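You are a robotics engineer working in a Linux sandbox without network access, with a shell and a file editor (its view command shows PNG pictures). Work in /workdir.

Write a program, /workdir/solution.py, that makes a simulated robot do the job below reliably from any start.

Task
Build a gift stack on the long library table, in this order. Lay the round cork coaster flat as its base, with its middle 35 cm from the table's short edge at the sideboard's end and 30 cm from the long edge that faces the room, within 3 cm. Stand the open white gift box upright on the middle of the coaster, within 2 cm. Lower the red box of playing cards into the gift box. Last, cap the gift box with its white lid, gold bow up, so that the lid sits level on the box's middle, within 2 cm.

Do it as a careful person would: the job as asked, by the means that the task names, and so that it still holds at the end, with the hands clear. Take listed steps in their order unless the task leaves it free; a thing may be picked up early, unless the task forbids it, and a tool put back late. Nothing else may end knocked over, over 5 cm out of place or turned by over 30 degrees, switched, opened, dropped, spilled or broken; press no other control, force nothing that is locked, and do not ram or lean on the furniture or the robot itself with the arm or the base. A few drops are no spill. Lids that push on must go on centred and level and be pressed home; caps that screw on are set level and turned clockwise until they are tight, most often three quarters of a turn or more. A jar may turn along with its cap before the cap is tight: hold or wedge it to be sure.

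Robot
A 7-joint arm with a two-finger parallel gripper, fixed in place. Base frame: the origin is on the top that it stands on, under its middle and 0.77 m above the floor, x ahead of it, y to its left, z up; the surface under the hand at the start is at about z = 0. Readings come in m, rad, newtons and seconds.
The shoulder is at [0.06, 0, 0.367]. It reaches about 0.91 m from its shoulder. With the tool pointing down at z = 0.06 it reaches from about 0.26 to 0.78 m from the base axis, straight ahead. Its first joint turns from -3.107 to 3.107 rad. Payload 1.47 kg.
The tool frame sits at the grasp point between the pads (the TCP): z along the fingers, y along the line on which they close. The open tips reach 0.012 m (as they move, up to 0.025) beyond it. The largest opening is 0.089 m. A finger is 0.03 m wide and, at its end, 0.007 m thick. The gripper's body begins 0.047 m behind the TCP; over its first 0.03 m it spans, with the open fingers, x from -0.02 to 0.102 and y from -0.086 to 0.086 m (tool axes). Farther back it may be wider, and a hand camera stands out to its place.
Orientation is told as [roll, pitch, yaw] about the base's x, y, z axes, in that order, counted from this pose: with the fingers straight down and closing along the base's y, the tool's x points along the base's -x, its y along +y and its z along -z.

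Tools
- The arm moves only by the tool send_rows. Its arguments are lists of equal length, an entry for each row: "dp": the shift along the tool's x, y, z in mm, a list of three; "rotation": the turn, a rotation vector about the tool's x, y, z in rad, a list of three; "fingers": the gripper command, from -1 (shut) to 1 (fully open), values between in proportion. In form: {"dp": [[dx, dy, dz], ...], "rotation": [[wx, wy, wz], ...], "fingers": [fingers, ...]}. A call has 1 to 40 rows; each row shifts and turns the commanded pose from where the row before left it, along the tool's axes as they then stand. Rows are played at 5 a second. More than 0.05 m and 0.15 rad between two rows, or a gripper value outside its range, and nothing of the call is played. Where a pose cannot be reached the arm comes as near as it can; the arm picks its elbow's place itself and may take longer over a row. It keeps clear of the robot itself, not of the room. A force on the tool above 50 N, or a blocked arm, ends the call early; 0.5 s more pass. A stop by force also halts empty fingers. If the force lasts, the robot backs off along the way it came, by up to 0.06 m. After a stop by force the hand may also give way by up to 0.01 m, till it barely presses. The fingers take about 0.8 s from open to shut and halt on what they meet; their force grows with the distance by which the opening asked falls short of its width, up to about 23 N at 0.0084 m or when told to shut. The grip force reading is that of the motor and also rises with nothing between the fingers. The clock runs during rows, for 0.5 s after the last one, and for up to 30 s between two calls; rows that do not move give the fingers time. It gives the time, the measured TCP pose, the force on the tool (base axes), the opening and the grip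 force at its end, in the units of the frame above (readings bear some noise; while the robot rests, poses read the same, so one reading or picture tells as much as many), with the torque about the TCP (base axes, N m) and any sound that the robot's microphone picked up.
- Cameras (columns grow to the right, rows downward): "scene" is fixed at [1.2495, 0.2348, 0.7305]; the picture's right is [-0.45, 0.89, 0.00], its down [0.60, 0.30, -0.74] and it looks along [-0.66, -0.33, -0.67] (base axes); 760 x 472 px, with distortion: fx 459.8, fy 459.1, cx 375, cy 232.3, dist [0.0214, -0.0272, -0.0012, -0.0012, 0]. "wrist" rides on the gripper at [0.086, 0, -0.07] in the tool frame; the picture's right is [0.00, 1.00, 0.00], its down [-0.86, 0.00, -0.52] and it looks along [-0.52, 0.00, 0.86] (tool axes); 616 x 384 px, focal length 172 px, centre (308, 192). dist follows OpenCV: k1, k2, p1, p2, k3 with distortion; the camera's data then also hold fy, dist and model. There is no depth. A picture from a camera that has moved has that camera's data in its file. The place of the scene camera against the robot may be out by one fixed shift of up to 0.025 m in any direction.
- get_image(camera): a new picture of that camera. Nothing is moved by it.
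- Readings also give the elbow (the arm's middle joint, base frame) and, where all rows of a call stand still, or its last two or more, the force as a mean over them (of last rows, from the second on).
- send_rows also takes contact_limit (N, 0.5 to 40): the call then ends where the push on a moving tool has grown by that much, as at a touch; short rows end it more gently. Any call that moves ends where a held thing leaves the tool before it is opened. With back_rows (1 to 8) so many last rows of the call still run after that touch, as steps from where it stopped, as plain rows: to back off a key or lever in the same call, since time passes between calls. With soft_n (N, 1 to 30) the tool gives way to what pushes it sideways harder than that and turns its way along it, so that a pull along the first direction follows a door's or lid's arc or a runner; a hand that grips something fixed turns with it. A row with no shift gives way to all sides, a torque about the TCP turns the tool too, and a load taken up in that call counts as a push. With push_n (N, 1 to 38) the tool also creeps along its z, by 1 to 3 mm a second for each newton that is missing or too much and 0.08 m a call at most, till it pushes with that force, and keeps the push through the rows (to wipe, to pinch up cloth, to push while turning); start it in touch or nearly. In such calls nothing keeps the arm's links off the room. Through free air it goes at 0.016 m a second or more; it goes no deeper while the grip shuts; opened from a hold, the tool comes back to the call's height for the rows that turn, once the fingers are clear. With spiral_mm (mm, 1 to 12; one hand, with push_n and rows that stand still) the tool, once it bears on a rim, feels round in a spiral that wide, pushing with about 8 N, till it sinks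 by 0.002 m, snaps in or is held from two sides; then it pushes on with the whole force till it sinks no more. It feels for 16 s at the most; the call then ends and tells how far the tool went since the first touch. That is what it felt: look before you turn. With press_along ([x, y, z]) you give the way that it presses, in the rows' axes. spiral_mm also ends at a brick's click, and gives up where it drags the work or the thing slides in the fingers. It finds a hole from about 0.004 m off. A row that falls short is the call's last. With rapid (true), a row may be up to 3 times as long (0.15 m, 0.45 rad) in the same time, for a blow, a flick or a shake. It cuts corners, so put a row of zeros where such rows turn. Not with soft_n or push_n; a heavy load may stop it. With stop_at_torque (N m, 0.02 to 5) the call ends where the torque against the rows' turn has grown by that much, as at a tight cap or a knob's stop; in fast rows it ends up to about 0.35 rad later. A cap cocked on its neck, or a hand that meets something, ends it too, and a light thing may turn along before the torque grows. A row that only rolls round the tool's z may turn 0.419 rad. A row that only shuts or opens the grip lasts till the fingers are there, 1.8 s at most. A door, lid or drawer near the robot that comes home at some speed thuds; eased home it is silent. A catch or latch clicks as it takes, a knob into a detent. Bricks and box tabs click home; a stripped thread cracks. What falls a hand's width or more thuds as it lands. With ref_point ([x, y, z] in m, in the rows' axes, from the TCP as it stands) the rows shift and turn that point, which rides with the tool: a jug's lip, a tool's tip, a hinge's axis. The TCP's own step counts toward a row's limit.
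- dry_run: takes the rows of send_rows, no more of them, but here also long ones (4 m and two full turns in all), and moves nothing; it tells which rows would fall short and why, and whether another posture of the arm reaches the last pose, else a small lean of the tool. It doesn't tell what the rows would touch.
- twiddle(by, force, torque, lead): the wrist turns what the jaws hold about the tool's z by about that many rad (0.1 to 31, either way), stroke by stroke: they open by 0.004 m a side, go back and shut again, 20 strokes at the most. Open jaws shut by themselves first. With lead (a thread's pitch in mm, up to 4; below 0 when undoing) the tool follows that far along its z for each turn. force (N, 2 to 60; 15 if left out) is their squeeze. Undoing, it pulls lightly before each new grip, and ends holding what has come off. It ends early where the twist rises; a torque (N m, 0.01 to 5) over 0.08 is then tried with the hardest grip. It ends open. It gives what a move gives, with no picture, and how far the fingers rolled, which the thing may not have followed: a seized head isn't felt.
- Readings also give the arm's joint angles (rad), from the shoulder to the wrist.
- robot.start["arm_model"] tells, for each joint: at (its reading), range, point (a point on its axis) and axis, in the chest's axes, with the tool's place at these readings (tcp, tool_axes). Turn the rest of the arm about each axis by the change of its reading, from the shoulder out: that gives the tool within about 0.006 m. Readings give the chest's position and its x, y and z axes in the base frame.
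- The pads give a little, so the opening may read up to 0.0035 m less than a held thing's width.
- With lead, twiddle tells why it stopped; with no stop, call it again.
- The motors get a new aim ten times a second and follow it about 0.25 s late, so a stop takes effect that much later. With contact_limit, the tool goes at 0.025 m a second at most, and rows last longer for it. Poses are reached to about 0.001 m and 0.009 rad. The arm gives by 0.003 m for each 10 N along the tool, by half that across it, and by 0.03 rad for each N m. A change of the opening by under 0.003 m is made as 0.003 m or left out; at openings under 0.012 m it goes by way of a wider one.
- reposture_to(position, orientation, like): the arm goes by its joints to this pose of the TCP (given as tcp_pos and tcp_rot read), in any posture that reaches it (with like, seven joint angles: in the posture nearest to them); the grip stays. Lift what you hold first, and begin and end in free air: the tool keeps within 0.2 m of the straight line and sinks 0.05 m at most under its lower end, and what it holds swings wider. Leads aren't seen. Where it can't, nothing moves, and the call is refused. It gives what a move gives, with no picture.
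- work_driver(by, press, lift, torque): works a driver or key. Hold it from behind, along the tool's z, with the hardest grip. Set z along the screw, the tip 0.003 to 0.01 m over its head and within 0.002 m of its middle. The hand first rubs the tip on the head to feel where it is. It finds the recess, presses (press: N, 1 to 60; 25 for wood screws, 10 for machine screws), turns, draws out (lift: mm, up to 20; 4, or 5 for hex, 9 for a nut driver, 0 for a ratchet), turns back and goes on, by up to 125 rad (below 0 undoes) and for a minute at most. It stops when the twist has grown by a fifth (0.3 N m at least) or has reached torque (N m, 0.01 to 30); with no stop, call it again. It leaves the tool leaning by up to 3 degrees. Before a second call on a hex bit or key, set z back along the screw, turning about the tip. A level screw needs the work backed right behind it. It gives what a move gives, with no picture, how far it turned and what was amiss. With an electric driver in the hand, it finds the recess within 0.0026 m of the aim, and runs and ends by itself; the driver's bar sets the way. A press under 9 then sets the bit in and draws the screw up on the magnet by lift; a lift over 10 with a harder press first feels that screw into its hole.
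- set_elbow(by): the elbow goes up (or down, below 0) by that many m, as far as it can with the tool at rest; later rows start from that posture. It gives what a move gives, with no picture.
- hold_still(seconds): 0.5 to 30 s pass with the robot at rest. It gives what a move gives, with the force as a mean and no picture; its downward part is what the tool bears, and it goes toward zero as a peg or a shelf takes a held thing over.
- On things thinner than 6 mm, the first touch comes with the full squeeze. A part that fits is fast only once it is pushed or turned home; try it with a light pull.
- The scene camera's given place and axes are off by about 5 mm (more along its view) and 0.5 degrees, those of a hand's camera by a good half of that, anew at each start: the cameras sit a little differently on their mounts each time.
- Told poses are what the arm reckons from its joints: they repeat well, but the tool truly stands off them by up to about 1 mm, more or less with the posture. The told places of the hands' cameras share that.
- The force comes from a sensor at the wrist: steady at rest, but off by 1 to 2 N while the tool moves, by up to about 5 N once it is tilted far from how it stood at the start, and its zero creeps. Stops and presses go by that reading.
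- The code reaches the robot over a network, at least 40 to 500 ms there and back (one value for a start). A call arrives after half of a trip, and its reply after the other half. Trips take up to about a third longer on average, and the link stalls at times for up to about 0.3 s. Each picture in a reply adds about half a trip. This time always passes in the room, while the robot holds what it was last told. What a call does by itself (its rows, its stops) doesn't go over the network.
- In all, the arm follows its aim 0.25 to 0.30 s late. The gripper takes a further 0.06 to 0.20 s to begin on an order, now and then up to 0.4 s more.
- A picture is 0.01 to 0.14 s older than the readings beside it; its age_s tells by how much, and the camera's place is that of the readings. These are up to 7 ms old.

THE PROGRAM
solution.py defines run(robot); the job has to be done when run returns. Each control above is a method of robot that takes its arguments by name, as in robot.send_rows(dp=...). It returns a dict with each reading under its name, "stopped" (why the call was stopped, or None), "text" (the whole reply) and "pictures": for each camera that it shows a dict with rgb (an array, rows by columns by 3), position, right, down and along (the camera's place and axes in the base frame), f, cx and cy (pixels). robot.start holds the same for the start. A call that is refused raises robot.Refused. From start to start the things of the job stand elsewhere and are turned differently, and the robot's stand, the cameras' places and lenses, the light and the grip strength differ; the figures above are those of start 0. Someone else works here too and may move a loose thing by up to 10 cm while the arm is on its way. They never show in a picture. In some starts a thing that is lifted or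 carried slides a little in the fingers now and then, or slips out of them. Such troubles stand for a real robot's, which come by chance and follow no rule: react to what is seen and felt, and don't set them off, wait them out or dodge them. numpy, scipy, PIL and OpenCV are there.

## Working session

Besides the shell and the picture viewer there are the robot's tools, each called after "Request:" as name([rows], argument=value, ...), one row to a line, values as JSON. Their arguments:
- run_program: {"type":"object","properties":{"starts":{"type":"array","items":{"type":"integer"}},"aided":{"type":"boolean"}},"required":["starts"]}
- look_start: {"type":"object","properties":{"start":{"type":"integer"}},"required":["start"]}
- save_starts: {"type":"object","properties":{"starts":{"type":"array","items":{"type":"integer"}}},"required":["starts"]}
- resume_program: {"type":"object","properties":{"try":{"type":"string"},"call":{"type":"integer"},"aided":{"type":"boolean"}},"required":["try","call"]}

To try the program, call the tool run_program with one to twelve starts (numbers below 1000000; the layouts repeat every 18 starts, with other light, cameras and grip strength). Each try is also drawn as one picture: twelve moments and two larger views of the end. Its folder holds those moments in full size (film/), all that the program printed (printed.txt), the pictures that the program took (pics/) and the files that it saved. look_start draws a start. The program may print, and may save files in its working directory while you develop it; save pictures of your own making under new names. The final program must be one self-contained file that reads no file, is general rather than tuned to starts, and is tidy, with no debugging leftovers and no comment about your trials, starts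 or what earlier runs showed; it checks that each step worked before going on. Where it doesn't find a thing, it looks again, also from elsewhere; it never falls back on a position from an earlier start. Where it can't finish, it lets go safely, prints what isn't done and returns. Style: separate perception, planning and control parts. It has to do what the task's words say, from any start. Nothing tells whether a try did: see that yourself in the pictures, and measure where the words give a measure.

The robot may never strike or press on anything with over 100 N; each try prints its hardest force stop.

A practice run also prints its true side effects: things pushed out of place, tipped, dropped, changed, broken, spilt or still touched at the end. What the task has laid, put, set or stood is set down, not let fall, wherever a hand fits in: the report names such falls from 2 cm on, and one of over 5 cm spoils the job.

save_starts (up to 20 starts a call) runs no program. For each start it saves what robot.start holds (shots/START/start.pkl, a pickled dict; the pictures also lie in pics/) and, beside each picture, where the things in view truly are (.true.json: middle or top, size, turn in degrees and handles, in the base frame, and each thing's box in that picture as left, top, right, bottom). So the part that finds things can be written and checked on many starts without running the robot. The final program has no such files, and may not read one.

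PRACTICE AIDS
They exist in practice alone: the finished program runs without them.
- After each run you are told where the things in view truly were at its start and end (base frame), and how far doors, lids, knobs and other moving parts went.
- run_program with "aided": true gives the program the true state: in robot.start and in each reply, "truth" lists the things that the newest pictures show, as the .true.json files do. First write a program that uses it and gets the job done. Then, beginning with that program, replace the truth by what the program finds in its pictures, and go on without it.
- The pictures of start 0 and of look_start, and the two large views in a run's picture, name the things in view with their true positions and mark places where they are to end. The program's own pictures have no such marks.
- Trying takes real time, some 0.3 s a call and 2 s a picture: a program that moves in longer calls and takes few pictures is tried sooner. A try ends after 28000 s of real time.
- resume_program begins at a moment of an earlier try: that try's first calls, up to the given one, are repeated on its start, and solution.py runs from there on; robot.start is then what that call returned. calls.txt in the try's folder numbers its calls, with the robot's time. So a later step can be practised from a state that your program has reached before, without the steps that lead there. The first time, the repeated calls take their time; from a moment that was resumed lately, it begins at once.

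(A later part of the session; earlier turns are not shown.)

View /tmp/a.png

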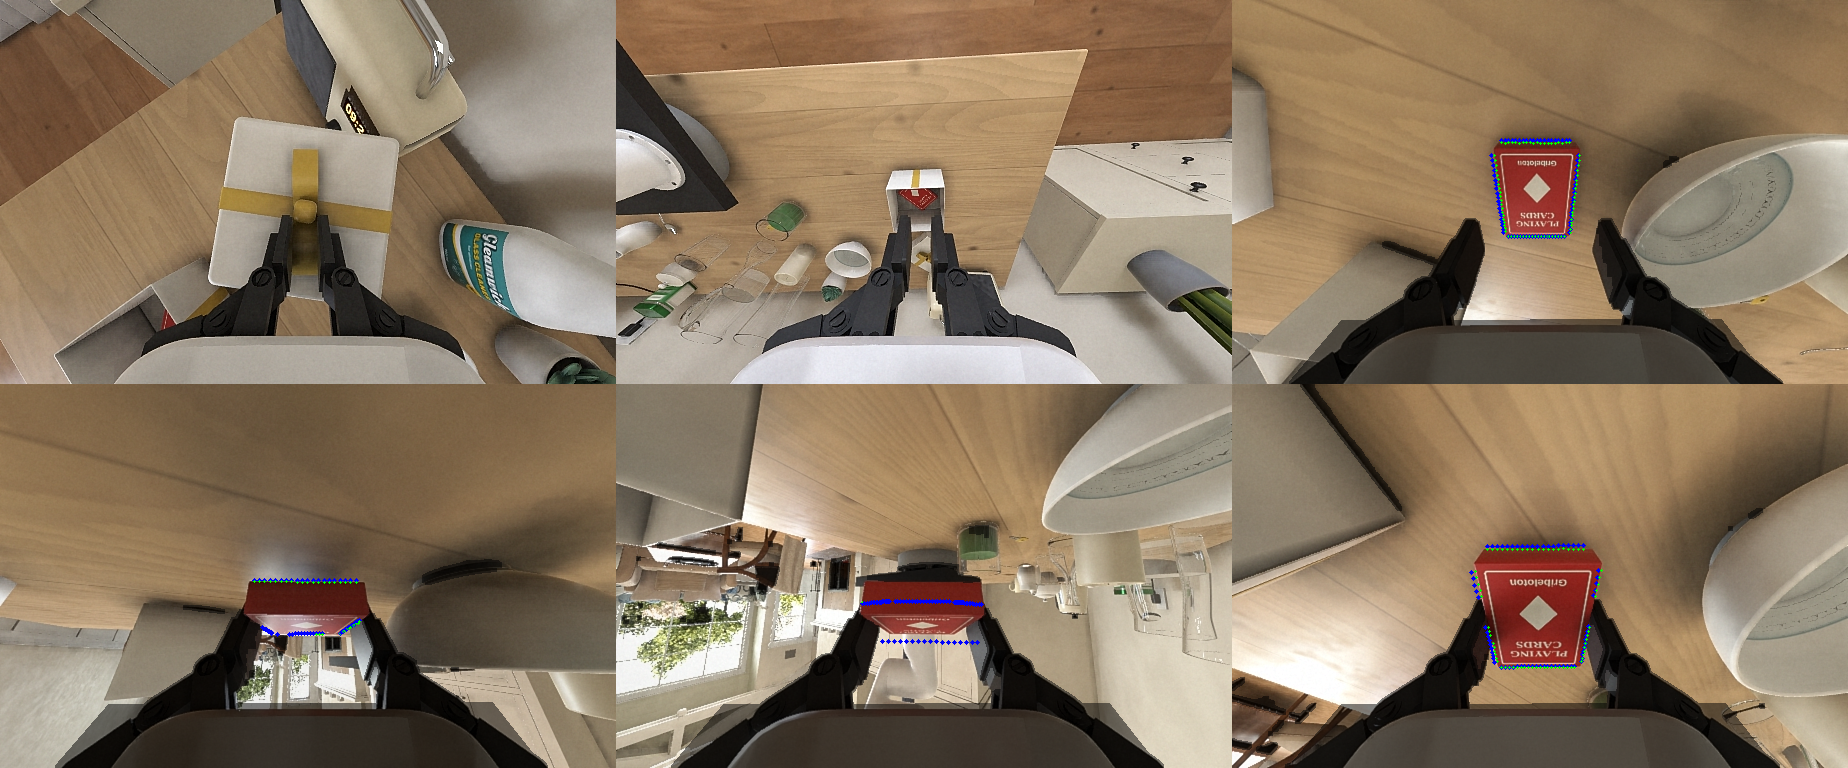

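```bash
cd /workdir/dev; wc -l parts/*; cat parts/00_head.py; cat build.sh hooks.py show.sh
```

```text
  102 parts/00_head.py
  500 parts/10_perception.py
  286 parts/20_planning.py
  393 parts/30_control.py
 1281 total
"""Build a gift stack: coaster, gift box, playing cards, lid.

Perception  fits edge models of the things and of the table's corner to wrist-camera pictures.
Planning    picks pushes, grasps and paths that are in reach and keep clear of the clutter.
Control     carries them out with guarded moves, and checks each step before the next.
"""
import copy
from dataclasses import dataclass, replace
from itertools import product

import cv2
import numpy as np
from scipy.spatial.transform import Rotation

FROM_SHORT_EDGE = 0.35
FROM_LONG_EDGE = 0.30

UP = np.array([0.0, 0.0, 1.0])


class Setback(Exception):
    """A step did not go as planned; it may be tried again after a fresh look."""


# ----------------------------------------------------------------------------------------------
# Geometry
# ----------------------------------------------------------------------------------------------

def wrap(angle, period=2 * np.pi):
    return (angle + period / 2) % period - period / 2


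def ramp(value, low, high):
    return np.clip((value - low) / (high - low), 0.0, 1.0)


def flat(point):
    return np.array([point[0], point[1], 0.0])


def direction(angle):
    return np.array([np.cos(angle), np.sin(angle), 0.0])


def bearing(vector):
    return np.arctan2(vector[1], vector[0])


def apart(a, b):
    """Distance between two points, seen from above."""
    return float(np.hypot(a[0] - b[0], a[1] - b[1]))


def turn(vector):
    return Rotation.from_rotvec(vector).as_matrix()


def grid(*axes):
    return np.stack(np.meshgrid(*axes, indexing="ij"), -1).reshape(-1, len(axes))


@dataclass(frozen=True, eq=False)
class Pose:
    position: np.ndarray
    rotation: np.ndarray

    @classmethod
    def upright(cls, position, yaw=0.0):
        return cls(np.array(position, float), turn(yaw * UP))

    def __matmul__(self, other):
        return Pose(self.apply(other.position), self.rotation @ other.rotation)

    def inverse(self):
        return Pose(-self.position @ self.rotation, self.rotation.T)

    def apply(self, points):
        return points @ self.rotation.T + self.position

    def shifted(self, offset):
        return Pose(self.position + offset, self.rotation)

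    def angle_to(self, other):
        return float(Rotation.from_matrix(self.rotation.T @ other.rotation).magnitude())

    @property
    def yaw(self):
        return bearing(self.rotation[:, 0])

    @property
    def tilt(self):
        return float(np.arccos(np.clip(self.rotation[2, 2], -1.0, 1.0)))


def nudge(change):
    """The pose of a shift and a rotation vector, given in one row."""
    return Pose(change[:3], turn(change[3:]))


ORIGIN = nudge(np.zeros(6))


#!/bin/bash
cd /workdir/dev; cat parts/*.py > /workdir/solution.py
[ "$1" = dev ] && cat hooks.py $2 >> /workdir/solution.py
python -c "import sys; sys.dont_write_bytecode=True; sys.path.insert(0,'/workdir'); import solution" && wc -l /workdir/solution.py


# ---- dev hooks (never in the final program) ----
import pickle as _pickle, time as _time, traceback as _tb
np.set_printoptions(precision=1, suppress=True, linewidth=200)
_NAMES = {COASTER: 'coaster', BOX: 'gift box', CARDS: 'pack of cards', LID: 'box lid'}
_T = {}; _SHOTS = []; _J = [None]; _CALLS = [0]
def _err(shape, pose):
    t = _T.get(_NAMES[shape])
    if t is None: return f'{shape.name} at {pose.position*1000} yaw {np.degrees(pose.yaw):.1f} tilt {np.degrees(pose.tilt):.1f}'
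    mid = pose.apply(np.array([0, 0, shape.height / 2]))
    dy = np.degrees(wrap(pose.yaw - np.radians(t['yaw']), shape.period)) if shape.period else 0
    return f"{shape.name} err {(mid - t['centre'])*1000} {dy:.1f}d tilt {np.degrees(pose.tilt):.1f}/{t.get('tilt')}"
_F = open('log.txt', 'w', buffering=1); _print = print
def print(*a): _print(*a, file=_F)
def _log(*a): print(f"[{_J[0].arm.reading['clock']:.0f}s #{_CALLS[0]}]", *a)
class _Counter:
    def __init__(s, r): s._r = r
    def __getattr__(s, n):
        f = getattr(s._r, n)
        if n in ('start', 'Refused'): return f
        def g(*a, **k): _CALLS[0] += 1; return f(*a, **k)
        return g
def _wrap(cls, name, after):
    f = getattr(cls, name)
    def g(self, *a, **k):
        r = f(self, *a, **k); after(self, r, *a, **k); return r
    setattr(cls, name, g)
def _shot(self):
    r = self.robot.get_image(camera='wrist')
    for t in r.get('truth') or []: _T[t['name']] = t
    _SHOTS.append(dict(pic=r['pictures']['wrist'], pos=self.pose.position, rot=self.pose.rotation, truth=r.get('truth'), call=_CALLS[0], gap=self.gap))
    return r['pictures']['wrist'], self.pose
Arm.shot = _shot
def _played(self, r, path, **k):
    _log('   q', np.round(self.reading['joint angles'], 2).tolist(), self.pose.position * 1000, 'twist %.2f lean %.2f' % (twist(self.pose), np.arcsin(self.pose.rotation[2, 0])), 'gap', self.gap)
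    txt = self.reading['text']
    odd = [l for l in txt.split('\n') if 'sound' in l or 'reach' in l or 'hear' in l]
    if r or odd: _log('  stop', (r or '')[:70], 'z %.4f' % self.pose.position[2], 'F', self.reading['force'], 'M', self.reading['moment'], 'gap', self.gap, odd)
_wrap(Arm, 'play', _played)
def _surveyed(self, r):
    s = self.scene; t = _T.get('left part of the library table')
    g = '' if not (t and s.corner) else (s.goal - Pose.upright(flat(t['top']), np.radians(t['yaw'])).apply(np.array([-0.07, 0.1, 0]))) * 1000
    _log('SURVEY', ' | '.join(_err(k, p) for k, p in s.poses.items()), '| inside', s.cards_inside, 'goal', g if len(g) else s.corner and s.goal * 1000, 'shots', len(_SHOTS))
_wrap(Job, 'survey', _surveyed)
_wrap(Scene, 'follow', lambda self, r, shape, views: _log(' follow', _err(shape, self.poses[shape]), 'UNSEEN' if r is ORIGIN else ''))
_wrap(Job, 'measure_hold', lambda self, r, view: _log(' hold', _err(self.load, self.arm.pose @ self.held), 'in hand', self.held.position * 1000, 'gap', self.arm.gap))
_wrap(Job, 'lower', lambda self, r, hand: _log(' lowered', self.load.name, 'above %.1f' % (r * 1000)))
def _mv(m): return f"cost {m.cost:.2f} at {m.hand.position*1000} twist {twist(m.hand):.2f} lean {np.arcsin(m.hand.rotation[2,0]):.2f} open {m.opening*1000:.0f} blocker {m.blocker and m.blocker.name}"
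_wrap(Planner, 'push', lambda self, r: _log(' plan push', _mv(r), 'to', r.end.position * 1000))
_wrap(Planner, 'grasp', lambda self, r, shape, neat=False: _log(' plan grasp', shape.name, _mv(r), 'askew %.2f' % wrap(r.thing.yaw - self.scene.poses[shape].yaw)))
_wrap(Planner, 'onto_coaster', lambda self, r, held: _log(' plan onto coaster', _mv(r)))
_wrap(Planner, 'parking', lambda self, r, *a: _log(' plan parking', _mv(r)))
def run(robot):
    if 'scene' not in (robot.start.get('pictures') or {}): robot.start['pictures'] = robot.get_image(camera='scene')['pictures']
    _J[0] = job = Job(_Counter(robot)); t0 = _time.process_time()
    try: globals().get('experiment', Job.run)(job)
    except Exception: print('CRASH', _tb.format_exc()); _print('CRASH')
    m = job.scene.mount
    print('cpu %.0f' % (_time.process_time() - t0), 'clock', job.arm.reading['clock'], 'mount', m and m.position * 1000)
    for s in _SHOTS: s['pic'] = dict(s['pic'], rgb=cv2.imencode('.png', s['pic']['rgb'])[1])
    _pickle.dump(dict(shots=_SHOTS, wood=job.scene.wood, mount=m and (m.position, m.rotation), scene={k: v for k, v in robot.start['pictures']['scene'].items() if k != 'rgb'}), open('dev.pkl', 'wb'))
    _print(''.join(l[:110] + '\n' for l in open('log.txt').read().split('\n') if l[:4] in ('Setb', 'Not ', 'The '))[-600:], end='')
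_wrap(Job, 'hook_on', lambda self, r, seat: _log(' hooked', r))
#!/bin/bash
# compact log of a run
grep -v "   q \[" /workdir/runs/$1/log.txt | sed -e 's/stopped in row \([0-9]*\): the force on the tool changed by as much as was as[a-z]*/touch row \1/; s/playing cards/cards/g; s/gift box/box/g; s/ tilt 0\.[0-4]\/0//g; s/blocker None//; s/askew -\?0.00//; s/  */ /g; s/\[ /[/g; s/ \]/]/g; s/ \[\]$//' | cut -c1-${2:-210}
```

```bash
cd /workdir/dev; sed -n 1,420p parts/10_perception.py
```

```text
# ----------------------------------------------------------------------------------------------
# Perception
# ----------------------------------------------------------------------------------------------

WHITE, GOLD, RED, CORK = range(4)


@dataclass(frozen=True, eq=False)
class Edges:
    """Sample points on a thing's edges, in its own frame."""
    point: np.ndarray
    along: np.ndarray
    outward: np.ndarray
    face_a: np.ndarray
    face_b: np.ndarray
    colour: np.ndarray

    @classmethod
    def of(cls, samples):
        return cls(*(np.array(column) for column in zip(*samples)))

    def pick(self, which):
        return Edges(*(column[which] for column in vars(self).values()))

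    def outline(self, eye):
        """The samples that bound a patch of colour for an eye at this place."""
        sight = eye - self.point
        return self.pick((sight * self.face_a).sum(1) * (sight * self.face_b).sum(1) < 0)


@dataclass(frozen=True, eq=False)
class Shape:
    """A prism with its origin in the middle of its underside."""
    name: str
    half: tuple
    height: float
    period: float       # the turn after which it looks the same; 0 if it is round
    edges: Edges
    patches: tuple

    @property
    def corners(self):
        return grid((-self.half[0], self.half[0]), (-self.half[1], self.half[1]), (0.0, self.height))

    @property
    def radius(self):
        return float(np.hypot(*self.half)) if self.period else self.half[0]

    def distance(self, points):
        """How far points in its own frame are outside of it."""
        x, y = abs(points[:, :2]).T
        sides = [x - self.half[0], y - self.half[1]] if self.period else [np.hypot(x, y) - self.radius]
        beyond = np.array(sides + [points[:, 2] - self.height])
        return np.linalg.norm(np.maximum(beyond, 0.0), axis=0) + np.minimum(beyond.max(0), 0.0)


def block_edges(half, height, colour, count=12):
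    samples = []
    for side in range(4):
        normal, along = direction(side * np.pi / 2), direction((side + 1) * np.pi / 2)
        out, wide = half[side % 2], half[1 - side % 2]
        for s in np.linspace(-0.86, 0.86, count) * wide:
            foot = out * normal + s * along
            samples.append((foot, along, (normal - UP) / np.sqrt(2), normal, -UP, colour))
            samples.append((foot + height * UP, along, (normal + UP) / np.sqrt(2), normal, UP, colour))
        for z in np.arange(0.015, height - 0.015, 0.012):
            corner = out * normal + wide * along + z * UP
            samples.append((corner, UP, (normal + along) / np.sqrt(2), normal, along, colour))
    return samples


def disc_edges(radius, height, colour, count=48):
    samples = []
    for angle in np.arange(count) * 2 * np.pi / count:
        normal, along = direction(angle), direction(angle + np.pi / 2)
        for z, face in ((0.0, -UP), (height, UP)):
            samples.append((radius * normal + z * UP, along, (normal + face) / np.sqrt(2), normal, face, colour))
    return samples


def ribbon_edges(half_width, height):
    spots = np.linspace(0.028, 0.060, 6)
    return [(np.array([side * half_width, y, height]), direction(np.pi / 2), side * direction(0.0), UP, -UP, GOLD)
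            for side in (-1, 1) for y in np.concatenate([spots, -spots])]


def patches(colour, xs, ys, z):
    return tuple((point, colour) for point in grid(xs, ys, [z]))


LID_TOP = 0.0285
COASTER = Shape("coaster", (0.05, 0.05), 0.006, 0.0,
                Edges.of(disc_edges(0.0498, 0.005, CORK)),
                patches(CORK, (-0.025, 0.0, 0.025), (-0.025, 0.0, 0.025), 0.006))
BOX = Shape("gift box", (0.0653, 0.0653), 0.097, np.pi / 2,
            Edges.of(block_edges((0.0653, 0.0653), 0.097, WHITE)),
            patches(WHITE, (-0.05, 0.0, 0.05), (-0.05, 0.0, 0.05), 0.097))
CARDS = Shape("playing cards", (0.033, 0.046), 0.019, np.pi,
              Edges.of(block_edges((0.033, 0.046), 0.0185, RED, count=20)),
              patches(RED, (-0.02, 0.02), (-0.03, -0.01, 0.01, 0.03), 0.019))
LID = Shape("lid", (0.0693, 0.0693), 0.052, np.pi,
            Edges.of(block_edges((0.0693, 0.0693), LID_TOP, WHITE) + ribbon_edges(0.009, LID_TOP)),
            patches(WHITE, (-0.045, 0.045), (-0.05, 0.05), LID_TOP)
            + patches(GOLD, (0.0,), (-0.055, 0.055), LID_TOP)
            + patches(GOLD, (-0.022, 0.0, 0.022), (0.0,), 0.046))
THINGS = (BOX, LID, CARDS, COASTER)

BOX_WALL = 0.003
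BOX_FLOOR = 0.004
LID_INSIDE = 0.066      # half the width inside the lid's skirt
LID_SEAT = 0.071        # the height of the lid's lower edge over the box's foot, once it is home
BOW_WIDTH = 0.018
BOW_SKEW = 0.14         # the bow's long axis against the lid's x


def chroma(rgb):
    """Log colour ratios, which hardly change with shade; a colour cast only shifts them."""
    log = np.log(cv2.GaussianBlur(rgb.astype(np.float32), (0, 0), 0.7) + 6.0)
    return np.dstack([log[..., 0] - log[..., 1], log[..., 1] - log[..., 2]])


def widen(mask):
    return cv2.dilate(mask.astype(np.uint8), np.ones((5, 5), np.uint8)).astype(bool)


class Camera:
    def __init__(self, picture, mount=ORIGIN):
        axes = np.column_stack([picture["right"], picture["down"], picture["along"]])
        self.pose = Pose(np.array(picture["position"], float), axes) @ mount
        self.eye = self.pose.position
        self.focal = float(picture["f"])
        self.centre = np.array([picture["cx"], picture["cy"]], float) - 0.5
        self.rows, self.columns = picture["rgb"].shape[:2]

    def project(self, points):
        local = (points - self.eye) @ self.pose.rotation
        return self.centre + self.focal * local[..., :2] / np.maximum(local[..., 2:], 1e-3)

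    def lookup(self, image, pixels):
        """Nearest pixels of an image; zero outside of it."""
        u, v = np.rint(pixels[..., 0]).astype(int), np.rint(pixels[..., 1]).astype(int)
        inside = (u >= 0) & (v >= 0) & (u < self.columns) & (v < self.rows)
        values = image[v * inside, u * inside]
        return values * (inside if image.ndim == 2 else inside[..., None])

    def shadow(self, points):
        """The mask that the convex hull of these points covers in the picture."""
        mask = np.zeros((self.rows, self.columns), np.uint8)
        hull = cv2.convexHull(np.clip(self.project(points), -3000, 3000).astype(np.int32))
        return cv2.fillConvexPoly(mask, hull, 1).astype(bool)


def wood_colour(picture, middle):
    """The commonest colour around a point of the table top."""
    camera = Camera(picture)
    span = np.linspace(-0.2, 0.2, 60)
    pixels = camera.project(flat(middle) + grid(span, span, [0.0]))
    values = camera.lookup(chroma(picture["rgb"]), pixels)
    values = values[camera.lookup(picture["rgb"].max(2) > 70, pixels)]
    colour = np.median(values, 0)
    for width in (0.08, 0.04, 0.03):
        near = np.linalg.norm(values - colour, axis=1) < width
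        colour = np.median(values[near], 0) if near.any() else colour
    return colour


class View(Camera):
    """A wrist picture with its colours told against that of the table."""

    HAND_BODY = grid((0.0, 0.025), (-0.058, 0.058), (-0.06, -0.046))

    def __init__(self, picture, tool, wood, mount):
        super().__init__(picture, mount)
        self.rgb = cv2.GaussianBlur(picture["rgb"].astype(np.float32), (0, 0), 0.6)
        relative = chroma(picture["rgb"]) - wood
        depth = relative @ np.float32([0.545, 0.84])
        self.redness = relative @ np.float32([0.84, -0.545])
        self.colours = np.dstack([
            ramp(-depth, 0.06, 0.17) * ramp(abs(self.redness), 0.14, 0.07),
            ramp(-self.redness, 0.04, 0.16) * ramp(depth, -0.1, 0.15),
            cv2.morphologyEx(ramp(self.redness, 0.15, 0.45), cv2.MORPH_CLOSE, np.ones((7, 7), np.uint8)),
            ramp(depth, 0.03, 0.13) * ramp(abs(self.redness), 0.07, 0.03),
        ]).astype(np.float32)
        brightness = self.rgb.max(2)
        black = (brightness < 0.33 * np.percentile(brightness, 65)) & (self.redness < 0.15)
        fingers = cv2.morphologyEx(black.astype(np.uint8), cv2.MORPH_CLOSE, np.ones((7, 7), np.uint8))
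        body = np.maximum.accumulate(self.shadow(tool.apply(self.HAND_BODY)), axis=0)
        self.seen = ~widen(fingers | body)
        self.wood = self.seen & (depth > -0.1) & (self.redness > -0.05) & (self.redness < 0.16)

    def past(self, shape, pose):
        """The same view less what the shape hides."""
        view = copy.copy(self)
        view.seen = self.seen & ~widen(self.shadow(pose.apply(shape.corners)))
        return view

    def colour_at(self, pixels, colours):
        """How well each pixel has the colour asked for it, and whether it is in sight at all."""
        values = self.lookup(self.colours, pixels)
        index = np.broadcast_to(colours, values.shape[:-1])[..., None]
        return np.take_along_axis(values, index, -1)[..., 0], self.lookup(self.seen, pixels)


@dataclass(frozen=True, eq=False)
class Sighting:
    pose: Pose
    fit: float      # share of the outline in sight that lies on edges of the picture
    shown: float    # share of the outline that is in sight

    @property
    def sure(self):
        return self.fit > 0.6 and self.shown > 0.3


def patch_match(shape, views, rotation, places):
    """For each place, how well the shape's faces would have their colours there."""
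    points, colours = (np.array(column) for column in zip(*shape.patches))
    total, count = 0.0, 1.0
    for view in views:
        match, seen = view.colour_at(view.project(places[:, None] + points @ rotation.T), colours)
        total, count = total + (match * seen).sum(1), count + seen.sum(1)
    return total / count


def outline_match(shape, views, rotation, places, width):
    """For each place, how well the shape's colours would end at its outline there."""
    total, count = 0.0, 10.0
    for view in views:
        edges = shape.edges.outline((view.eye - places.mean(0)) @ rotation)
        points, step = places[:, None] + edges.point @ rotation.T, width * edges.outward @ rotation.T
        inner, inner_seen = view.colour_at(view.project(points - step), edges.colour)
        outer, outer_seen = view.colour_at(view.project(points + step), edges.colour)
        seen = inner_seen & outer_seen
        total, count = total + ((inner - outer) * seen).sum(1), count + seen.sum(1)
    return total / count


def guesses(shape, views, middle, span, count=3, step=0.007):
    """The best few upright poses of the shape within span of middle, at its height."""
    axis = np.arange(-span, span + step / 2, step)
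    places = middle + grid(axis, axis, [0.0])
    tiles = np.rint(places[:, :2] / 0.12) @ [1, 100]
    found = []
    for yaw in np.arange(0.0, shape.period or 0.1, np.pi / 20):
        rotation = turn(yaw * UP)
        faces = patch_match(shape, views, rotation, places)
        for tile in np.unique(tiles[faces > 0.45]):
            which = np.flatnonzero((tiles == tile) & (faces > 0.45))
            score = outline_match(shape, views, rotation, places[which], step) + 0.4 * faces[which]
            found.append((score.max(), Pose(places[which[score.argmax()]], rotation)))
    best = []
    for _, pose in sorted(found, key=lambda entry: -entry[0]):
        if all(apart(pose.position, other.position) > 0.03 for other in best) and len(best) < count:
            best.append(pose)
    return best


def trace_edges(shape, view, pose, reach):
    """Looks across each outline sample, up to reach (m), for the edge in the picture.

    Gives the samples in sight, the edge's pixel and normal for each, and whether one was found.
    """
    edges = shape.edges.outline(pose.inverse().apply(view.eye))
    pixel = view.project(pose.apply(edges.point))
    along = view.project(pose.apply(edges.point + 0.001 * edges.along)) - pixel
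    outward = view.project(pose.apply(edges.point + 0.001 * edges.outward)) - pixel
    normal = along[:, ::-1] * [1, -1] / (np.linalg.norm(along, axis=1, keepdims=True) + 1e-9)
    normal *= np.sign((normal * outward).sum(1, keepdims=True))
    steps = int(np.clip(2 * reach * view.focal / np.linalg.norm(pose.position - view.eye), 4, 50))
    margin = 6
    offsets = np.arange(-steps - margin, steps + margin + 1) / 2
    line = (pixel[:, None] + offsets[:, None] * normal[:, None]).astype(np.float32)
    match, seen = view.colour_at(line, edges.colour[:, None])
    shown = seen[:, steps:steps + 2 * margin + 1].all(1)
    rgb = cv2.remap(view.rgb, line[..., 0], line[..., 1], cv2.INTER_LINEAR, borderMode=cv2.BORDER_REPLICATE)

    def beside(values, shift):
        return values[:, margin + shift:values.shape[1] - margin + shift]

    drop = sum(beside(match, -shift) - beside(match, shift) for shift in (3, 4, 5)) / 3
    drop *= beside(seen, -5) & beside(seen, 5)
    slope = np.linalg.norm(beside(rgb, 1) - beside(rgb, -1), axis=2)
    strength = np.maximum(drop, 0.0) * slope
    rows, peak = np.arange(len(pixel)), strength[:, 1:-1].argmax(1) + 1
    before, at, after = (slope[rows, peak + shift] for shift in (-1, 0, 1))
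    nudge = np.clip((after - before) / (2 * np.maximum(2 * at - before - after, 1e-3)), -1.0, 1.0)
    hit = pixel + ((peak - steps + nudge) / 2)[:, None] * normal
    found = drop[rows, peak] > 0.3
    return edges.point[shown], hit[shown], normal[shown], found[shown], len(pixel)


# How far a fit may shift and turn a thing from its guess, and the wrist camera from its told place.
STANDING = np.array([0.05, 0.05, 0.0003, 0.001, 0.001, 0.5])
LEVEL = np.array([0.05, 0.05, 0.01, 0.003, 0.003, 0.5])
LOOSE = np.array([0.02, 0.02, 0.02, 0.1, 0.1, 0.2])
MOUNT = np.array([0.003, 0.003, 0.005, 0.004, 0.004, 0.004])


def fit_edges(arrange, slack, reaches=(0.012, 0.006, 0.003, 0.002)):
    """Finds the change for which the (shape, view, pose) entries of arrange(change) match the pictures.

    Gives the change, the share of the outline in sight that fits, and the share in sight.
    """
    def misses(change):
        return np.concatenate([((view.project(pose.apply(points)) - hit) * normal).sum(1)
                               for (_, view, pose), (points, hit, normal, _, _) in zip(arrange(change), traces)])

    change = np.zeros(len(slack))
    for reach in reaches:
        traces = [trace_edges(*entry, reach) for entry in arrange(change)]
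        found = np.concatenate([trace[3] for trace in traces])
        shown = len(found) / sum(trace[4] for trace in traces)
        if found.sum() < 8:
            return change, 0.0, shown
        for _ in range(4):
            miss = misses(change)
            slopes = np.column_stack([(misses(change + 1e-5 * unit) - miss) / 1e-5 for unit in np.eye(len(slack))])
            spread = np.clip(1.5 * np.median(abs(miss[found])), 0.4, 10.0)
            weight = found / (1 + (miss / (1.5 * spread)) ** 2) ** 2 / (2 * spread) ** 2
            change -= np.linalg.solve(slopes.T @ (weight[:, None] * slopes) + np.diag(slack ** -2.0),
                                      slopes.T @ (weight * miss) + change / slack ** 2)
    return change, float((found & (abs(misses(change)) < 1.6)).mean()), shown


def refine(shape, views, guess, slack=LEVEL):
    change, fit, shown = fit_edges(lambda change: [(shape, view, guess @ nudge(change)) for view in views], slack)
    pose = guess @ nudge(change)
    faces = patch_match(shape, views, pose.rotation, pose.position[None])[0]
    plausible = faces > 0.5 and abs(change[2]) < 0.008 + slack[2]
    return Sighting(pose, fit * plausible, shown)


def find(shape, views, middle, span, slack=LEVEL):
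    """The surest sighting of the shape within span of middle and at about its height, or None."""
    sightings = [refine(shape, views, guess, slack) for guess in guesses(shape, views, middle, span)]
    sightings = [sighting for sighting in sightings if sighting.sure]
    return max(sightings, key=lambda sighting: sighting.fit * min(sighting.shown, 0.6), default=None)


def calibrate(views, poses):
    """How the wrist camera stands off its told place, from things on the table in several views."""
    def arrange(change):
        mount, *moves = map(nudge, change.reshape(-1, 6))
        frames = [view.pose @ mount.inverse() @ view.pose.inverse() for view in views]
        return [(shape, view, frame @ Pose.upright(flat(pose.position), pose.yaw) @ move)
                for (shape, pose), move in zip(poses.items(), moves) for view, frame in zip(views, frames)]

    change, fit, _ = fit_edges(arrange, np.concatenate([MOUNT] + [STANDING] * len(poses)))
    return nudge(change[:6]) if fit > 0.6 else ORIGIN


def find_corner(views, middle, span=0.75, cell=0.005):
    """The table's corner with the redder floor beyond both edges, or None.

    Its x points out over the short edge to the sideboard, its y over the long edge into the room.
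    """
    axis = np.arange(-span, span, cell)
    votes = [view.lookup(np.dstack([view.wood * (2 * ramp(view.redness, 0.015, 0.055) - 1), view.wood]),
                         view.project(middle + grid(axis, axis, [0.0]))) for view in views]
    red, count = sum(votes).T
    floor = (red / np.maximum(count, 1)).reshape(len(axis), -1).astype(np.float32)
    before = np.float32([[1], [1], [1], [0], [0], [0], [0]]) / 3

    def edge_leading_to(image, length):
        step = cv2.filter2D(np.maximum(-image, 0), -1, before) * cv2.filter2D(np.maximum(image, 0), -1, before[::-1])
        cells = int(length / cell)
        return cv2.blur(step, (cells, 1), anchor=(cells - 1, 0), borderType=cv2.BORDER_CONSTANT)

    def best_of(yaws):
        results = []
        for yaw in yaws:
            warp = cv2.getRotationMatrix2D((len(axis) / 2,) * 2, -np.degrees(yaw), 1.0)
            turned = cv2.warpAffine(floor, warp, floor.shape)
            score = edge_leading_to(turned, 0.4) * edge_leading_to(turned.T, 0.6).T
            i, j = np.unravel_index(score.argmax(), score.shape)
            results.append((score[i, j], Pose.upright(middle, yaw) @ Pose.upright([axis[i], axis[j], 0.0])))
        return max(results, key=lambda result: result[0])

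    _, rough = best_of(np.radians(np.arange(0, 360, 2)))
    score, corner = best_of(rough.yaw + np.radians(np.arange(-2, 2, 0.25)))
    return corner if score > 0.08 else None


class FreeSpace:
    """The room that the clutter leaves: a point is free if some view shows bare wood behind it."""

    def __init__(self, views, poses):
        self.maps = []
        for view in views:
            bare = view.wood.copy()
            for shape, pose in poses.items():
                bare |= view.seen & widen(view.shadow(pose.apply(shape.corners)))
            bare = cv2.medianBlur(bare.astype(np.uint8), 5)
            self.maps.append((view, cv2.distanceTransform(bare, cv2.DIST_L2, 3)))

    def room(self, points):
        """The free distance around each point, as far as the views prove it."""
        return np.max([view.lookup(pixels_free, view.project(points)) / view.focal
                       * ((points - view.eye) @ view.pose.rotation[:, 2]) for view, pixels_free in self.maps], 0)


class Scene:
    """What is known of the table and of the things on it."""

    def __init__(self, overview):
        camera = Camera(overview)
        gaze = camera.pose.rotation[:, 2]
        self.focus = camera.eye - gaze * camera.eye[2] / gaze[2]
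        self.wood = None
        self.mount = None
        self.corner = None
        self.free = None
        self.poses = {}
        self.cards_inside = False

    @property
    def goal(self):
        return self.corner.apply(np.array([-FROM_SHORT_EDGE, -FROM_LONG_EDGE, 0.0]))

    @property
```

```bash
cd /workdir/dev; sed -n '421,$p' parts/10_perception.py
```

```text
    def complete(self):
        return self.corner is not None and len(self.poses) + self.cards_inside == len(THINGS)

    def view(self, picture, tool):
        if self.wood is None:
            self.wood = wood_colour(picture, self.focus)
        return View(picture, tool, self.wood, self.mount or ORIGIN)

    def take_in(self, shots, earlier):
        """Finds everything anew in pictures from above; earlier poses vouch only for what is covered."""
        views = [self.view(*shot) for shot in shots]
        self.find_things(views, earlier)
        if self.mount is None and len(self.poses) >= 2:
            self.mount = calibrate(views, self.poses)
            return self.take_in(shots, earlier)
        self.corner = self.corner or find_corner(views, self.focus)
        if self.corner:
            self.focus = self.goal
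        self.free = FreeSpace(views, self.poses)

    def find_things(self, views, earlier):
        if BOX in earlier:
            lid = find(LID, views, earlier[BOX].position + (LID_SEAT + 0.012) * UP, 0.04, LOOSE)
            if lid:
                self.poses = {**earlier, LID: lid.pose}
                return
        self.poses, self.cards_inside = {}, False
        for shape in THINGS:
            if shape is CARDS and BOX in self.poses and self.shows_red_in_box(views):
                self.cards_inside = True
                continue
            sighting = find(shape, self.past_others(views, shape), self.focus, 0.48)
            if sighting:
                self.poses[shape] = sighting.pose
        if COASTER not in self.poses and COASTER in earlier and BOX in self.poses:
            if apart(earlier[COASTER].position, self.poses[BOX].position) < 0.04:
                self.poses[COASTER] = earlier[COASTER]
        self.poses = {shape: self.at_rest(shape, pose) for shape, pose in self.poses.items()}

    def at_rest(self, shape, pose):
        """The pose with the height that its support gives it, if it lies flat."""
        if pose.tilt > 0.02 or pose.position[2] > 0.014:
            return pose
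        coaster = self.poses.get(COASTER)
        on_coaster = shape is not COASTER and coaster and apart(coaster.position, pose.position) < COASTER.radius
        return Pose.upright(flat(pose.position) + (COASTER.height if on_coaster else 0.0) * UP, pose.yaw)

    def past_others(self, views, shape):
        """The views less what taller things hide."""
        for other in THINGS[:THINGS.index(shape)]:
            if other in self.poses and self.poses[other].position[2] + other.height > shape.height:
                views = [view.past(other, self.poses[other]) for view in views]
        return views

    def shows_red_in_box(self, views):
        box = self.poses[BOX]
        view = min(views, key=lambda view: apart(view.eye, box.position))
        span = np.linspace(-0.045, 0.045, 20)
        red, _ = view.colour_at(view.project(box.apply(grid(span, span, [0.02]))), RED)
        return bool(red.mean() > 0.12)

    def follow(self, shape, views):
        """Looks for a thing at and around its last place; tells how far it has shifted, or raises if it is gone."""
        last = self.poses[shape]
        if last.position[2] < 0.03:
            views = self.past_others(views, shape)
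        slack = LEVEL if last.tilt < 0.02 else LOOSE
        sighting = refine(shape, views, last, slack)
        if sighting.shown <= 0.3:
            return ORIGIN
        if sighting.fit < 0.8:
            sighting = find(shape, views, last.position, 0.14, slack) or sighting
        if not sighting.sure:
            raise Setback(f"the {shape.name} is no longer where it was")
        spin = wrap(sighting.pose.yaw - last.yaw, shape.period) if shape.period else 0.0
        like_last = Pose.upright(np.zeros(3), last.yaw + spin - sighting.pose.yaw)
        self.poses[shape] = self.at_rest(shape, sighting.pose @ like_last)
        return Pose.upright(self.poses[shape].position, spin) @ Pose.upright(-last.position)
```

```bash
cd /workdir/dev; cat parts/20_planning.py
```

```text
# ----------------------------------------------------------------------------------------------
# Planning
# ----------------------------------------------------------------------------------------------

SHOULDER = np.array([0.06, 0.0, 0.367])
WIDEST = 0.0888
FINGER_HALF = 0.015
HOVER = 0.21            # the hand's height while it travels empty
MARGIN = 0.02           # the room that a plan would like to leave around hand and load
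FORK = 0.055            # the opening at which both finger tips bear on the coaster's rim


def hand_pose(position, heading, lean=0.0):
    """Fingers down and camera toward heading, with the finger tips leaning that way by lean."""
    return Pose(np.array(position, float), turn(heading * UP) @ turn([0.0, -lean, 0.0]) @ np.diag([1.0, -1.0, -1.0]))


def azimuth(point):
    return bearing(point - SHOULDER)


def heading_of(hand):
    return bearing(hand.rotation[:, 1]) + np.pi / 2


def twist(hand):
    """How far the camera is turned from pointing away from the robot."""
    return wrap(heading_of(hand) - azimuth(hand.position))


def at_height(pose, height):
    return pose.shifted((height - pose.position[2]) * UP)


def blend(start, end, shares, start_twist=None):
    """Poses on the straight way between two hand poses; the wrist never turns through its limit."""
    first = azimuth(start.position) + (twist(start) if start_twist is None else start_twist)
    last = azimuth(start.position) + wrap(azimuth(end.position) - azimuth(start.position)) + twist(end)
    tilt = turn(-first * UP) @ start.rotation
    retilt = Rotation.from_matrix(tilt.T @ turn(-last * UP) @ end.rotation).as_rotvec()
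    return [Pose(start.position + share * (end.position - start.position),
                 turn((first + share * (last - first)) * UP) @ tilt @ turn(share * retilt)) for share in shares]


def in_reach(hand):
    axis = hand.rotation[:, 2]
    wrist = hand.position - 0.247 * axis - SHOULDER
    along = wrist @ axis
    stretch = np.hypot(along, np.linalg.norm(wrist - along * axis) - 0.076)
    return stretch < 0.642 and np.hypot(*wrist[:2]) > 0.21 and abs(twist(hand)) < 2.1


def tip_length(opening):
    """How far the finger tips reach beyond the grasp point."""
    return float(np.interp(opening, [0.0, 0.022, 0.044, 0.067, 0.078, 0.089],
                           [0.0246, 0.0254, 0.024, 0.0199, 0.0165, 0.0125]))


def hand_points(opening):
    """Points on the outside of the hand, in the tool's frame."""
    pad, tip, knuckle = opening / 2, tip_length(opening), 0.054 + 0.37 * opening
    finger = [(pad, tip), (pad + 0.007, tip), (pad + 0.013, 0.0), (pad + 0.014, -0.025),
              (pad + 0.028, -0.048), (knuckle, -0.07), (knuckle, -0.09)]
    ring = np.array([0.05 * direction(angle) for angle in np.arange(8) * np.pi / 4])
    return np.vstack([grid((-FINGER_HALF, FINGER_HALF), (-y, y), [z]) for y, z in finger] + [
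        grid((-0.025, 0.025), (-0.052, 0.0, 0.052), (-0.05, -0.1)),
        grid((0.05, 0.078, 0.105), (-0.02, 0.02), (-0.07, -0.11)),
        grid([-0.055], (-0.025, 0.025), (-0.09, -0.14)),
        ring - 0.14 * UP, ring - 0.18 * UP])


def outline_points(shape):
    return shape.edges.point[::3]


@dataclass(frozen=True, eq=False)
class Move:
    """A hand pose to come down into, with what speaks against it."""
    hand: Pose
    opening: float
    cost: float
    blocker: Shape = None   # a thing of the job that is in the way
    thing: Pose = None      # where the move's thing is meant to be then
    end: Pose = None        # where the hand goes from there, in a push


def cheapest(moves, what):
    moves = [move for move in moves if move is not None]
    if not moves:
        raise Setback(f"{what} is out of reach")
    return min(moves, key=lambda move: move.cost)


def survey_stations(focus, wider):
    """Hand poses that look down on the work area, from above it and from both sides."""
    middle, radius = azimuth(focus), np.clip(apart(focus, SHOULDER), 0.5, 0.58)
    stations = [(0.0, radius - 0.04, 0.0, 0.5), (-0.45, radius, -1.5, 0.0), (0.3, radius, 1.5, 0.0)]
    if wider:
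        stations = [(0.6, 0.5, 0.0, 0.5), (0.3, 0.42, 0.0, 0.0), (-0.3, 0.42, 0.0, 0.0),
                    (-0.25, 0.72, 0.0, 0.5), (0.15, 0.72, 0.0, 0.5)]
    return [hand_pose(flat(SHOULDER) + out * direction(middle + swing) + 0.36 * UP, middle + swing + spin, lean)
            for swing, out, spin, lean in stations]


def hooking_poses(seat):
    """The lid's way onto the box, which leaves it too little play to come straight down.

    Tilted, it dips one corner beside that of the box, draws it in, and is laid level with the walls in touch.
    """
    out = max((direction((quarter + 0.5) * np.pi / 2) for quarter in range(4)),
              key=lambda diagonal: seat.rotation @ diagonal @ direction(azimuth(seat.position)))
    corner = np.sqrt(2) * LID_INSIDE * out
    return [seat @ Pose(corner + aside * out + (BOX.height - LID_SEAT - dip) * UP, turn(tilt * np.cross(UP, out)))
            @ Pose.upright(-corner)
            for tilt, aside, dip in ((0.15, 0.007, -0.01), (0.15, 0.007, 0.008), (0.15, -0.0045, 0.008),
                                     (0.0, -0.007, 0.009), (0.0, 0.0, 0.011))]


class Planner:
    def __init__(self, scene):
        self.scene = scene
        self.failed = []    # hand poses that could not be reached or gave no hold

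    def crowding(self, points, things):
        """The cost of points that come near the things or the clutter, and the thing they would hit."""
        unproved = ramp(self.scene.free.room(points), MARGIN, 0.0) ** 2 * ramp(points[:, 2], 0.22, 0.12)
        gaps = {shape: shape.distance(pose.inverse().apply(points)).min() for shape, pose in things.items()}
        nearest = min(gaps, key=gaps.get, default=None)
        cost = 0.3 * unproved.sum() + sum(4.0 * max(1.0 - gap / MARGIN, 0.0) ** 2 for gap in gaps.values())
        return cost, nearest if nearest and gaps[nearest] < 0.004 else None

    def others(self, *shapes):
        return {shape: pose for shape, pose in self.scene.poses.items() if shape not in (*shapes, COASTER)}

    def rate(self, hand, opening, dislike, things, load=None, **extras):
        """The move down into a hand pose, or None if it is out of reach."""
        if not (in_reach(hand) and in_reach(at_height(hand, HOVER))):
            return None
        points = hand.apply(hand_points(opening))
        points = np.vstack([points, points + 0.04 * UP] + ([] if load is None else [load]))
        cost, blocker = self.crowding(points, things)
        tried = sum(np.linalg.norm(hand.position - other.position) < 0.012 and hand.angle_to(other) < 0.2
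                    for other in self.failed)
        sideways = hand.rotation[:, 2] @ direction(azimuth(hand.position) + np.pi / 2)
        strain = 0.15 * twist(hand) ** 2 + 4.0 * sideways ** 2
        return Move(hand, opening, cost + dislike + strain + 2.0 * tried, blocker, **extras)

    # Pushing the coaster

    def strokes(self, start, end):
        """Ways to push the coaster from start to end with the two finger tips."""
        way = direction(bearing(end - start))
        lead = np.sqrt(COASTER.radius ** 2 - (FORK / 2) ** 2)
        travel = flat(end - start) + 0.014 * way
        for sense, lean in product((1, -1), (0.0, 0.15, 0.3, 0.45)):
            hand = hand_pose(flat(start) - (lead + 0.014) * way + 0.0018 * UP, bearing(sense * way), -sense * lean)
            hand = hand @ Pose.upright([-sense * FINGER_HALF, 0.0, -tip_length(FORK)])
            last = hand.shifted(travel)
            if in_reach(last) and in_reach(at_height(last, HOVER)):
                sweep = np.vstack([hand.apply(hand_points(FORK)), flat(start) + outline_points(COASTER)])
                load = np.vstack([sweep + share * travel for share in np.linspace(0.1, 1.0, 10)])
                yield self.rate(hand, FORK, 2.0 * lean + 0.3 * (sense < 0), self.others(), load, end=last)

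    def push(self):
        """The next push toward the goal: the straight one, or the first of two."""
        start, goal = self.scene.poses[COASTER].position, self.scene.goal
        moves = [move for move in self.strokes(start, goal) if move]
        if min((move.cost for move in moves), default=np.inf) > 3.0:
            for angle, length in product(np.arange(16) * np.pi / 8, (0.05, 0.1)):
                via = start + length * direction(angle)
                onward = [move for move in self.strokes(via, goal) if move and not move.blocker]
                if onward and self.on_table(via, 0.06):
                    rest = 2.0 + min(move.cost for move in onward)
                    moves += [replace(move, cost=move.cost + rest) for move in self.strokes(start, via) if move]
        return cheapest(moves, "the coaster")

    # Grasping

    @staticmethod
    def box_holds():
        """(hand in the thing's frame, opening, dislike, how far the fingers will turn the thing)"""
        for side, sense, lean, slide in product(range(4), (1, -1), (0.0, 0.15, 0.3, 0.5, 0.7), (0.0, -0.025)):
            out = direction(side * np.pi / 2)
            heading = bearing(out) + sense * np.pi / 2
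            grip = (BOX.half[0] - BOX_WALL / 2) * out + slide * direction(heading) + (BOX.height - 0.008) * UP
            yield hand_pose(grip, heading, lean), 0.04, 4.0 * lean ** 2 + 30 * abs(slide), 0.0

    @staticmethod
    def card_holds(neat):
        leans, slides = ((0.0,), (0.0,)) if neat else ((-0.6, -0.3, 0.0, 0.3, 0.6), (-0.025, 0.0, 0.025))
        for sense, lean, slide, opening in product((1, -1), leans, slides, (WIDEST, 0.078)):
            grip = slide * direction(np.pi / 2) + (0.026 + 0.002 * abs(lean)) * UP
            yield (hand_pose(grip, sense * np.pi / 2, lean), opening,
                   abs(lean) + 20 * abs(slide) + 40 * (WIDEST - opening), 0.0)

    @staticmethod
    def lid_holds(neat):
        leans, slides = ((0.0, 0.12, 0.24, 0.36), (0.0,)) if neat else (np.arange(7) * 0.15, (0.0, -0.014, -0.028))
        for flip, askew, lean, slide in product((0.0, np.pi), np.linspace(-0.9, 0.9, 13), leans, slides):
            opening = 0.028 + BOW_WIDTH / np.cos(askew) + 2 * FINGER_HALF * abs(np.tan(askew))
            height = LID_TOP + 0.0025 + tip_length(BOW_WIDTH) * np.cos(lean) + FINGER_HALF * np.sin(lean)
            grip = slide * direction(BOW_SKEW + flip) + height * UP
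            yield (hand_pose(grip, BOW_SKEW + flip + askew, lean), min(opening, WIDEST),
                   3.0 * lean ** 2 + 25 * abs(slide) + 1.5 * abs(askew), askew)

    def grasps(self, shape, neat, things):
        pose = self.scene.poses[shape]
        holds = self.box_holds() if shape is BOX else self.lid_holds(neat) if shape is LID else self.card_holds(neat)
        for hold, opening, dislike, askew in holds:
            swing = Pose.upright(hold.position, askew) @ Pose.upright(-hold.position)
            yield self.rate(pose @ hold, opening, dislike, things, thing=pose @ swing)

    def grasp(self, shape, neat=False):
        """The best hold on a thing. A neat hold is one with which the cards or the lid can be fitted to the box;
        where that is much worse than any hold, the thing is named as being in its own way."""
        best = cheapest(self.grasps(shape, False, self.others(shape)), f"the {shape.name}")
        if not neat:
            return best
        moves = [move for move in self.grasps(shape, True, self.others(shape)) if move and not move.blocker]
        return cheapest(moves + [replace(best, cost=best.cost + 3.0, blocker=shape)], f"the {shape.name}")

    # Setting down

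    def landing(self, shape, held, target, things, dislike=0.0):
        opening = WIDEST if shape is CARDS else 0.04
        return self.rate(target @ held.inverse(), opening, dislike, things,
                         target.apply(outline_points(shape)), thing=target)

    def onto_coaster(self, held):
        """The box on the coaster, turned so that it leaves the most room to take the cards."""
        middle = flat(self.scene.poses[COASTER].position) + COASTER.height * UP
        moves = []
        for yaw in np.arange(24) * np.pi / 12:
            move = self.landing(BOX, held, Pose.upright(middle, yaw), self.others(BOX))
            if move and CARDS in self.scene.poses and apart(self.scene.poses[CARDS].position, middle) < 0.22:
                later = min(filter(None, self.grasps(CARDS, True, {BOX: move.thing})),
                            key=lambda grasp: grasp.cost, default=None)
                if later:
                    move = replace(move, cost=move.cost + later.cost, blocker=CARDS if later.blocker else move.blocker)
            moves.append(move)
        return cheapest(moves, "the coaster")

    def onto_box(self, shape, held):
        """The cards across the box's floor, where the hand fits in, or the lid on its rim."""
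        height, yaw = (BOX_FLOOR, np.pi / 4) if shape is CARDS else (LID_SEAT, 0.0)
        box = Pose.upright(self.scene.poses[BOX].position, self.scene.poses[BOX].yaw)
        targets = [box @ Pose.upright(height * UP, yaw + quarter * np.pi / 2) for quarter in range(4)]
        return cheapest([self.landing(shape, held, target, self.others(shape, BOX)) for target in targets],
                        "the gift box")

    def on_table(self, point, inset):
        return (self.scene.corner.inverse().apply(point)[:2] < -inset).all()

    def parking(self, shape, held, now):
        """A free place near by, well in reach and out of the way of the stack and the coaster."""
        goal = self.scene.goal
        coaster = self.scene.poses.get(COASTER, Pose.upright(goal)).position
        lane = np.linspace(coaster + 0.08 * direction(bearing(coaster - goal)) * (apart(coaster, goal) > 0.01), goal, 8)
        moves = []
        for out, swing in product(np.arange(0.38, 0.71, 0.04), np.arange(-0.7, 0.71, 0.07)):
            spot = flat(SHOULDER) + out * direction(azimuth(goal) + swing)
            if not self.on_table(spot, shape.radius + 0.01):
                continue
            squeeze = max(shape.radius + 0.15 - min(apart(spot, point) for point in lane), 0.0)
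            for spin in (0.0, -twist(now @ held)):
                target = Pose.upright(spot, now.yaw + spin)
                dislike = 3.0 * apart(spot, now.position) + 60 * squeeze + 0.2 * abs(spin)
                move = self.landing(shape, held, target, self.others(shape), dislike)
                if move and shape is not BOX:
                    upright = hand_pose(spot + 0.03 * UP, heading_of(move.hand))
                    again = self.rate(upright, WIDEST, 0.0, self.others(shape))
                    move = again and replace(move, cost=move.cost + again.cost)
                moves.append(move)
        return cheapest(moves, "a free place")

    def carry_height(self, shape, held, start, end):
        """The least height of the load's underside at which it passes everything between two hand poses."""
        points = np.vstack([hand_points(WIDEST), held.apply(outline_points(shape))])
        for height in (0.03, 0.08):
            ends = [hand.shifted((height - (hand @ held).position[2]) * UP) for hand in (start, end)]
            sweep = np.vstack([hand.apply(points) for hand in blend(*ends, np.linspace(0.0, 1.0, 12))])
            if self.crowding(sweep, self.others(shape))[0] < 2.0:
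                return height
        return 0.13
```

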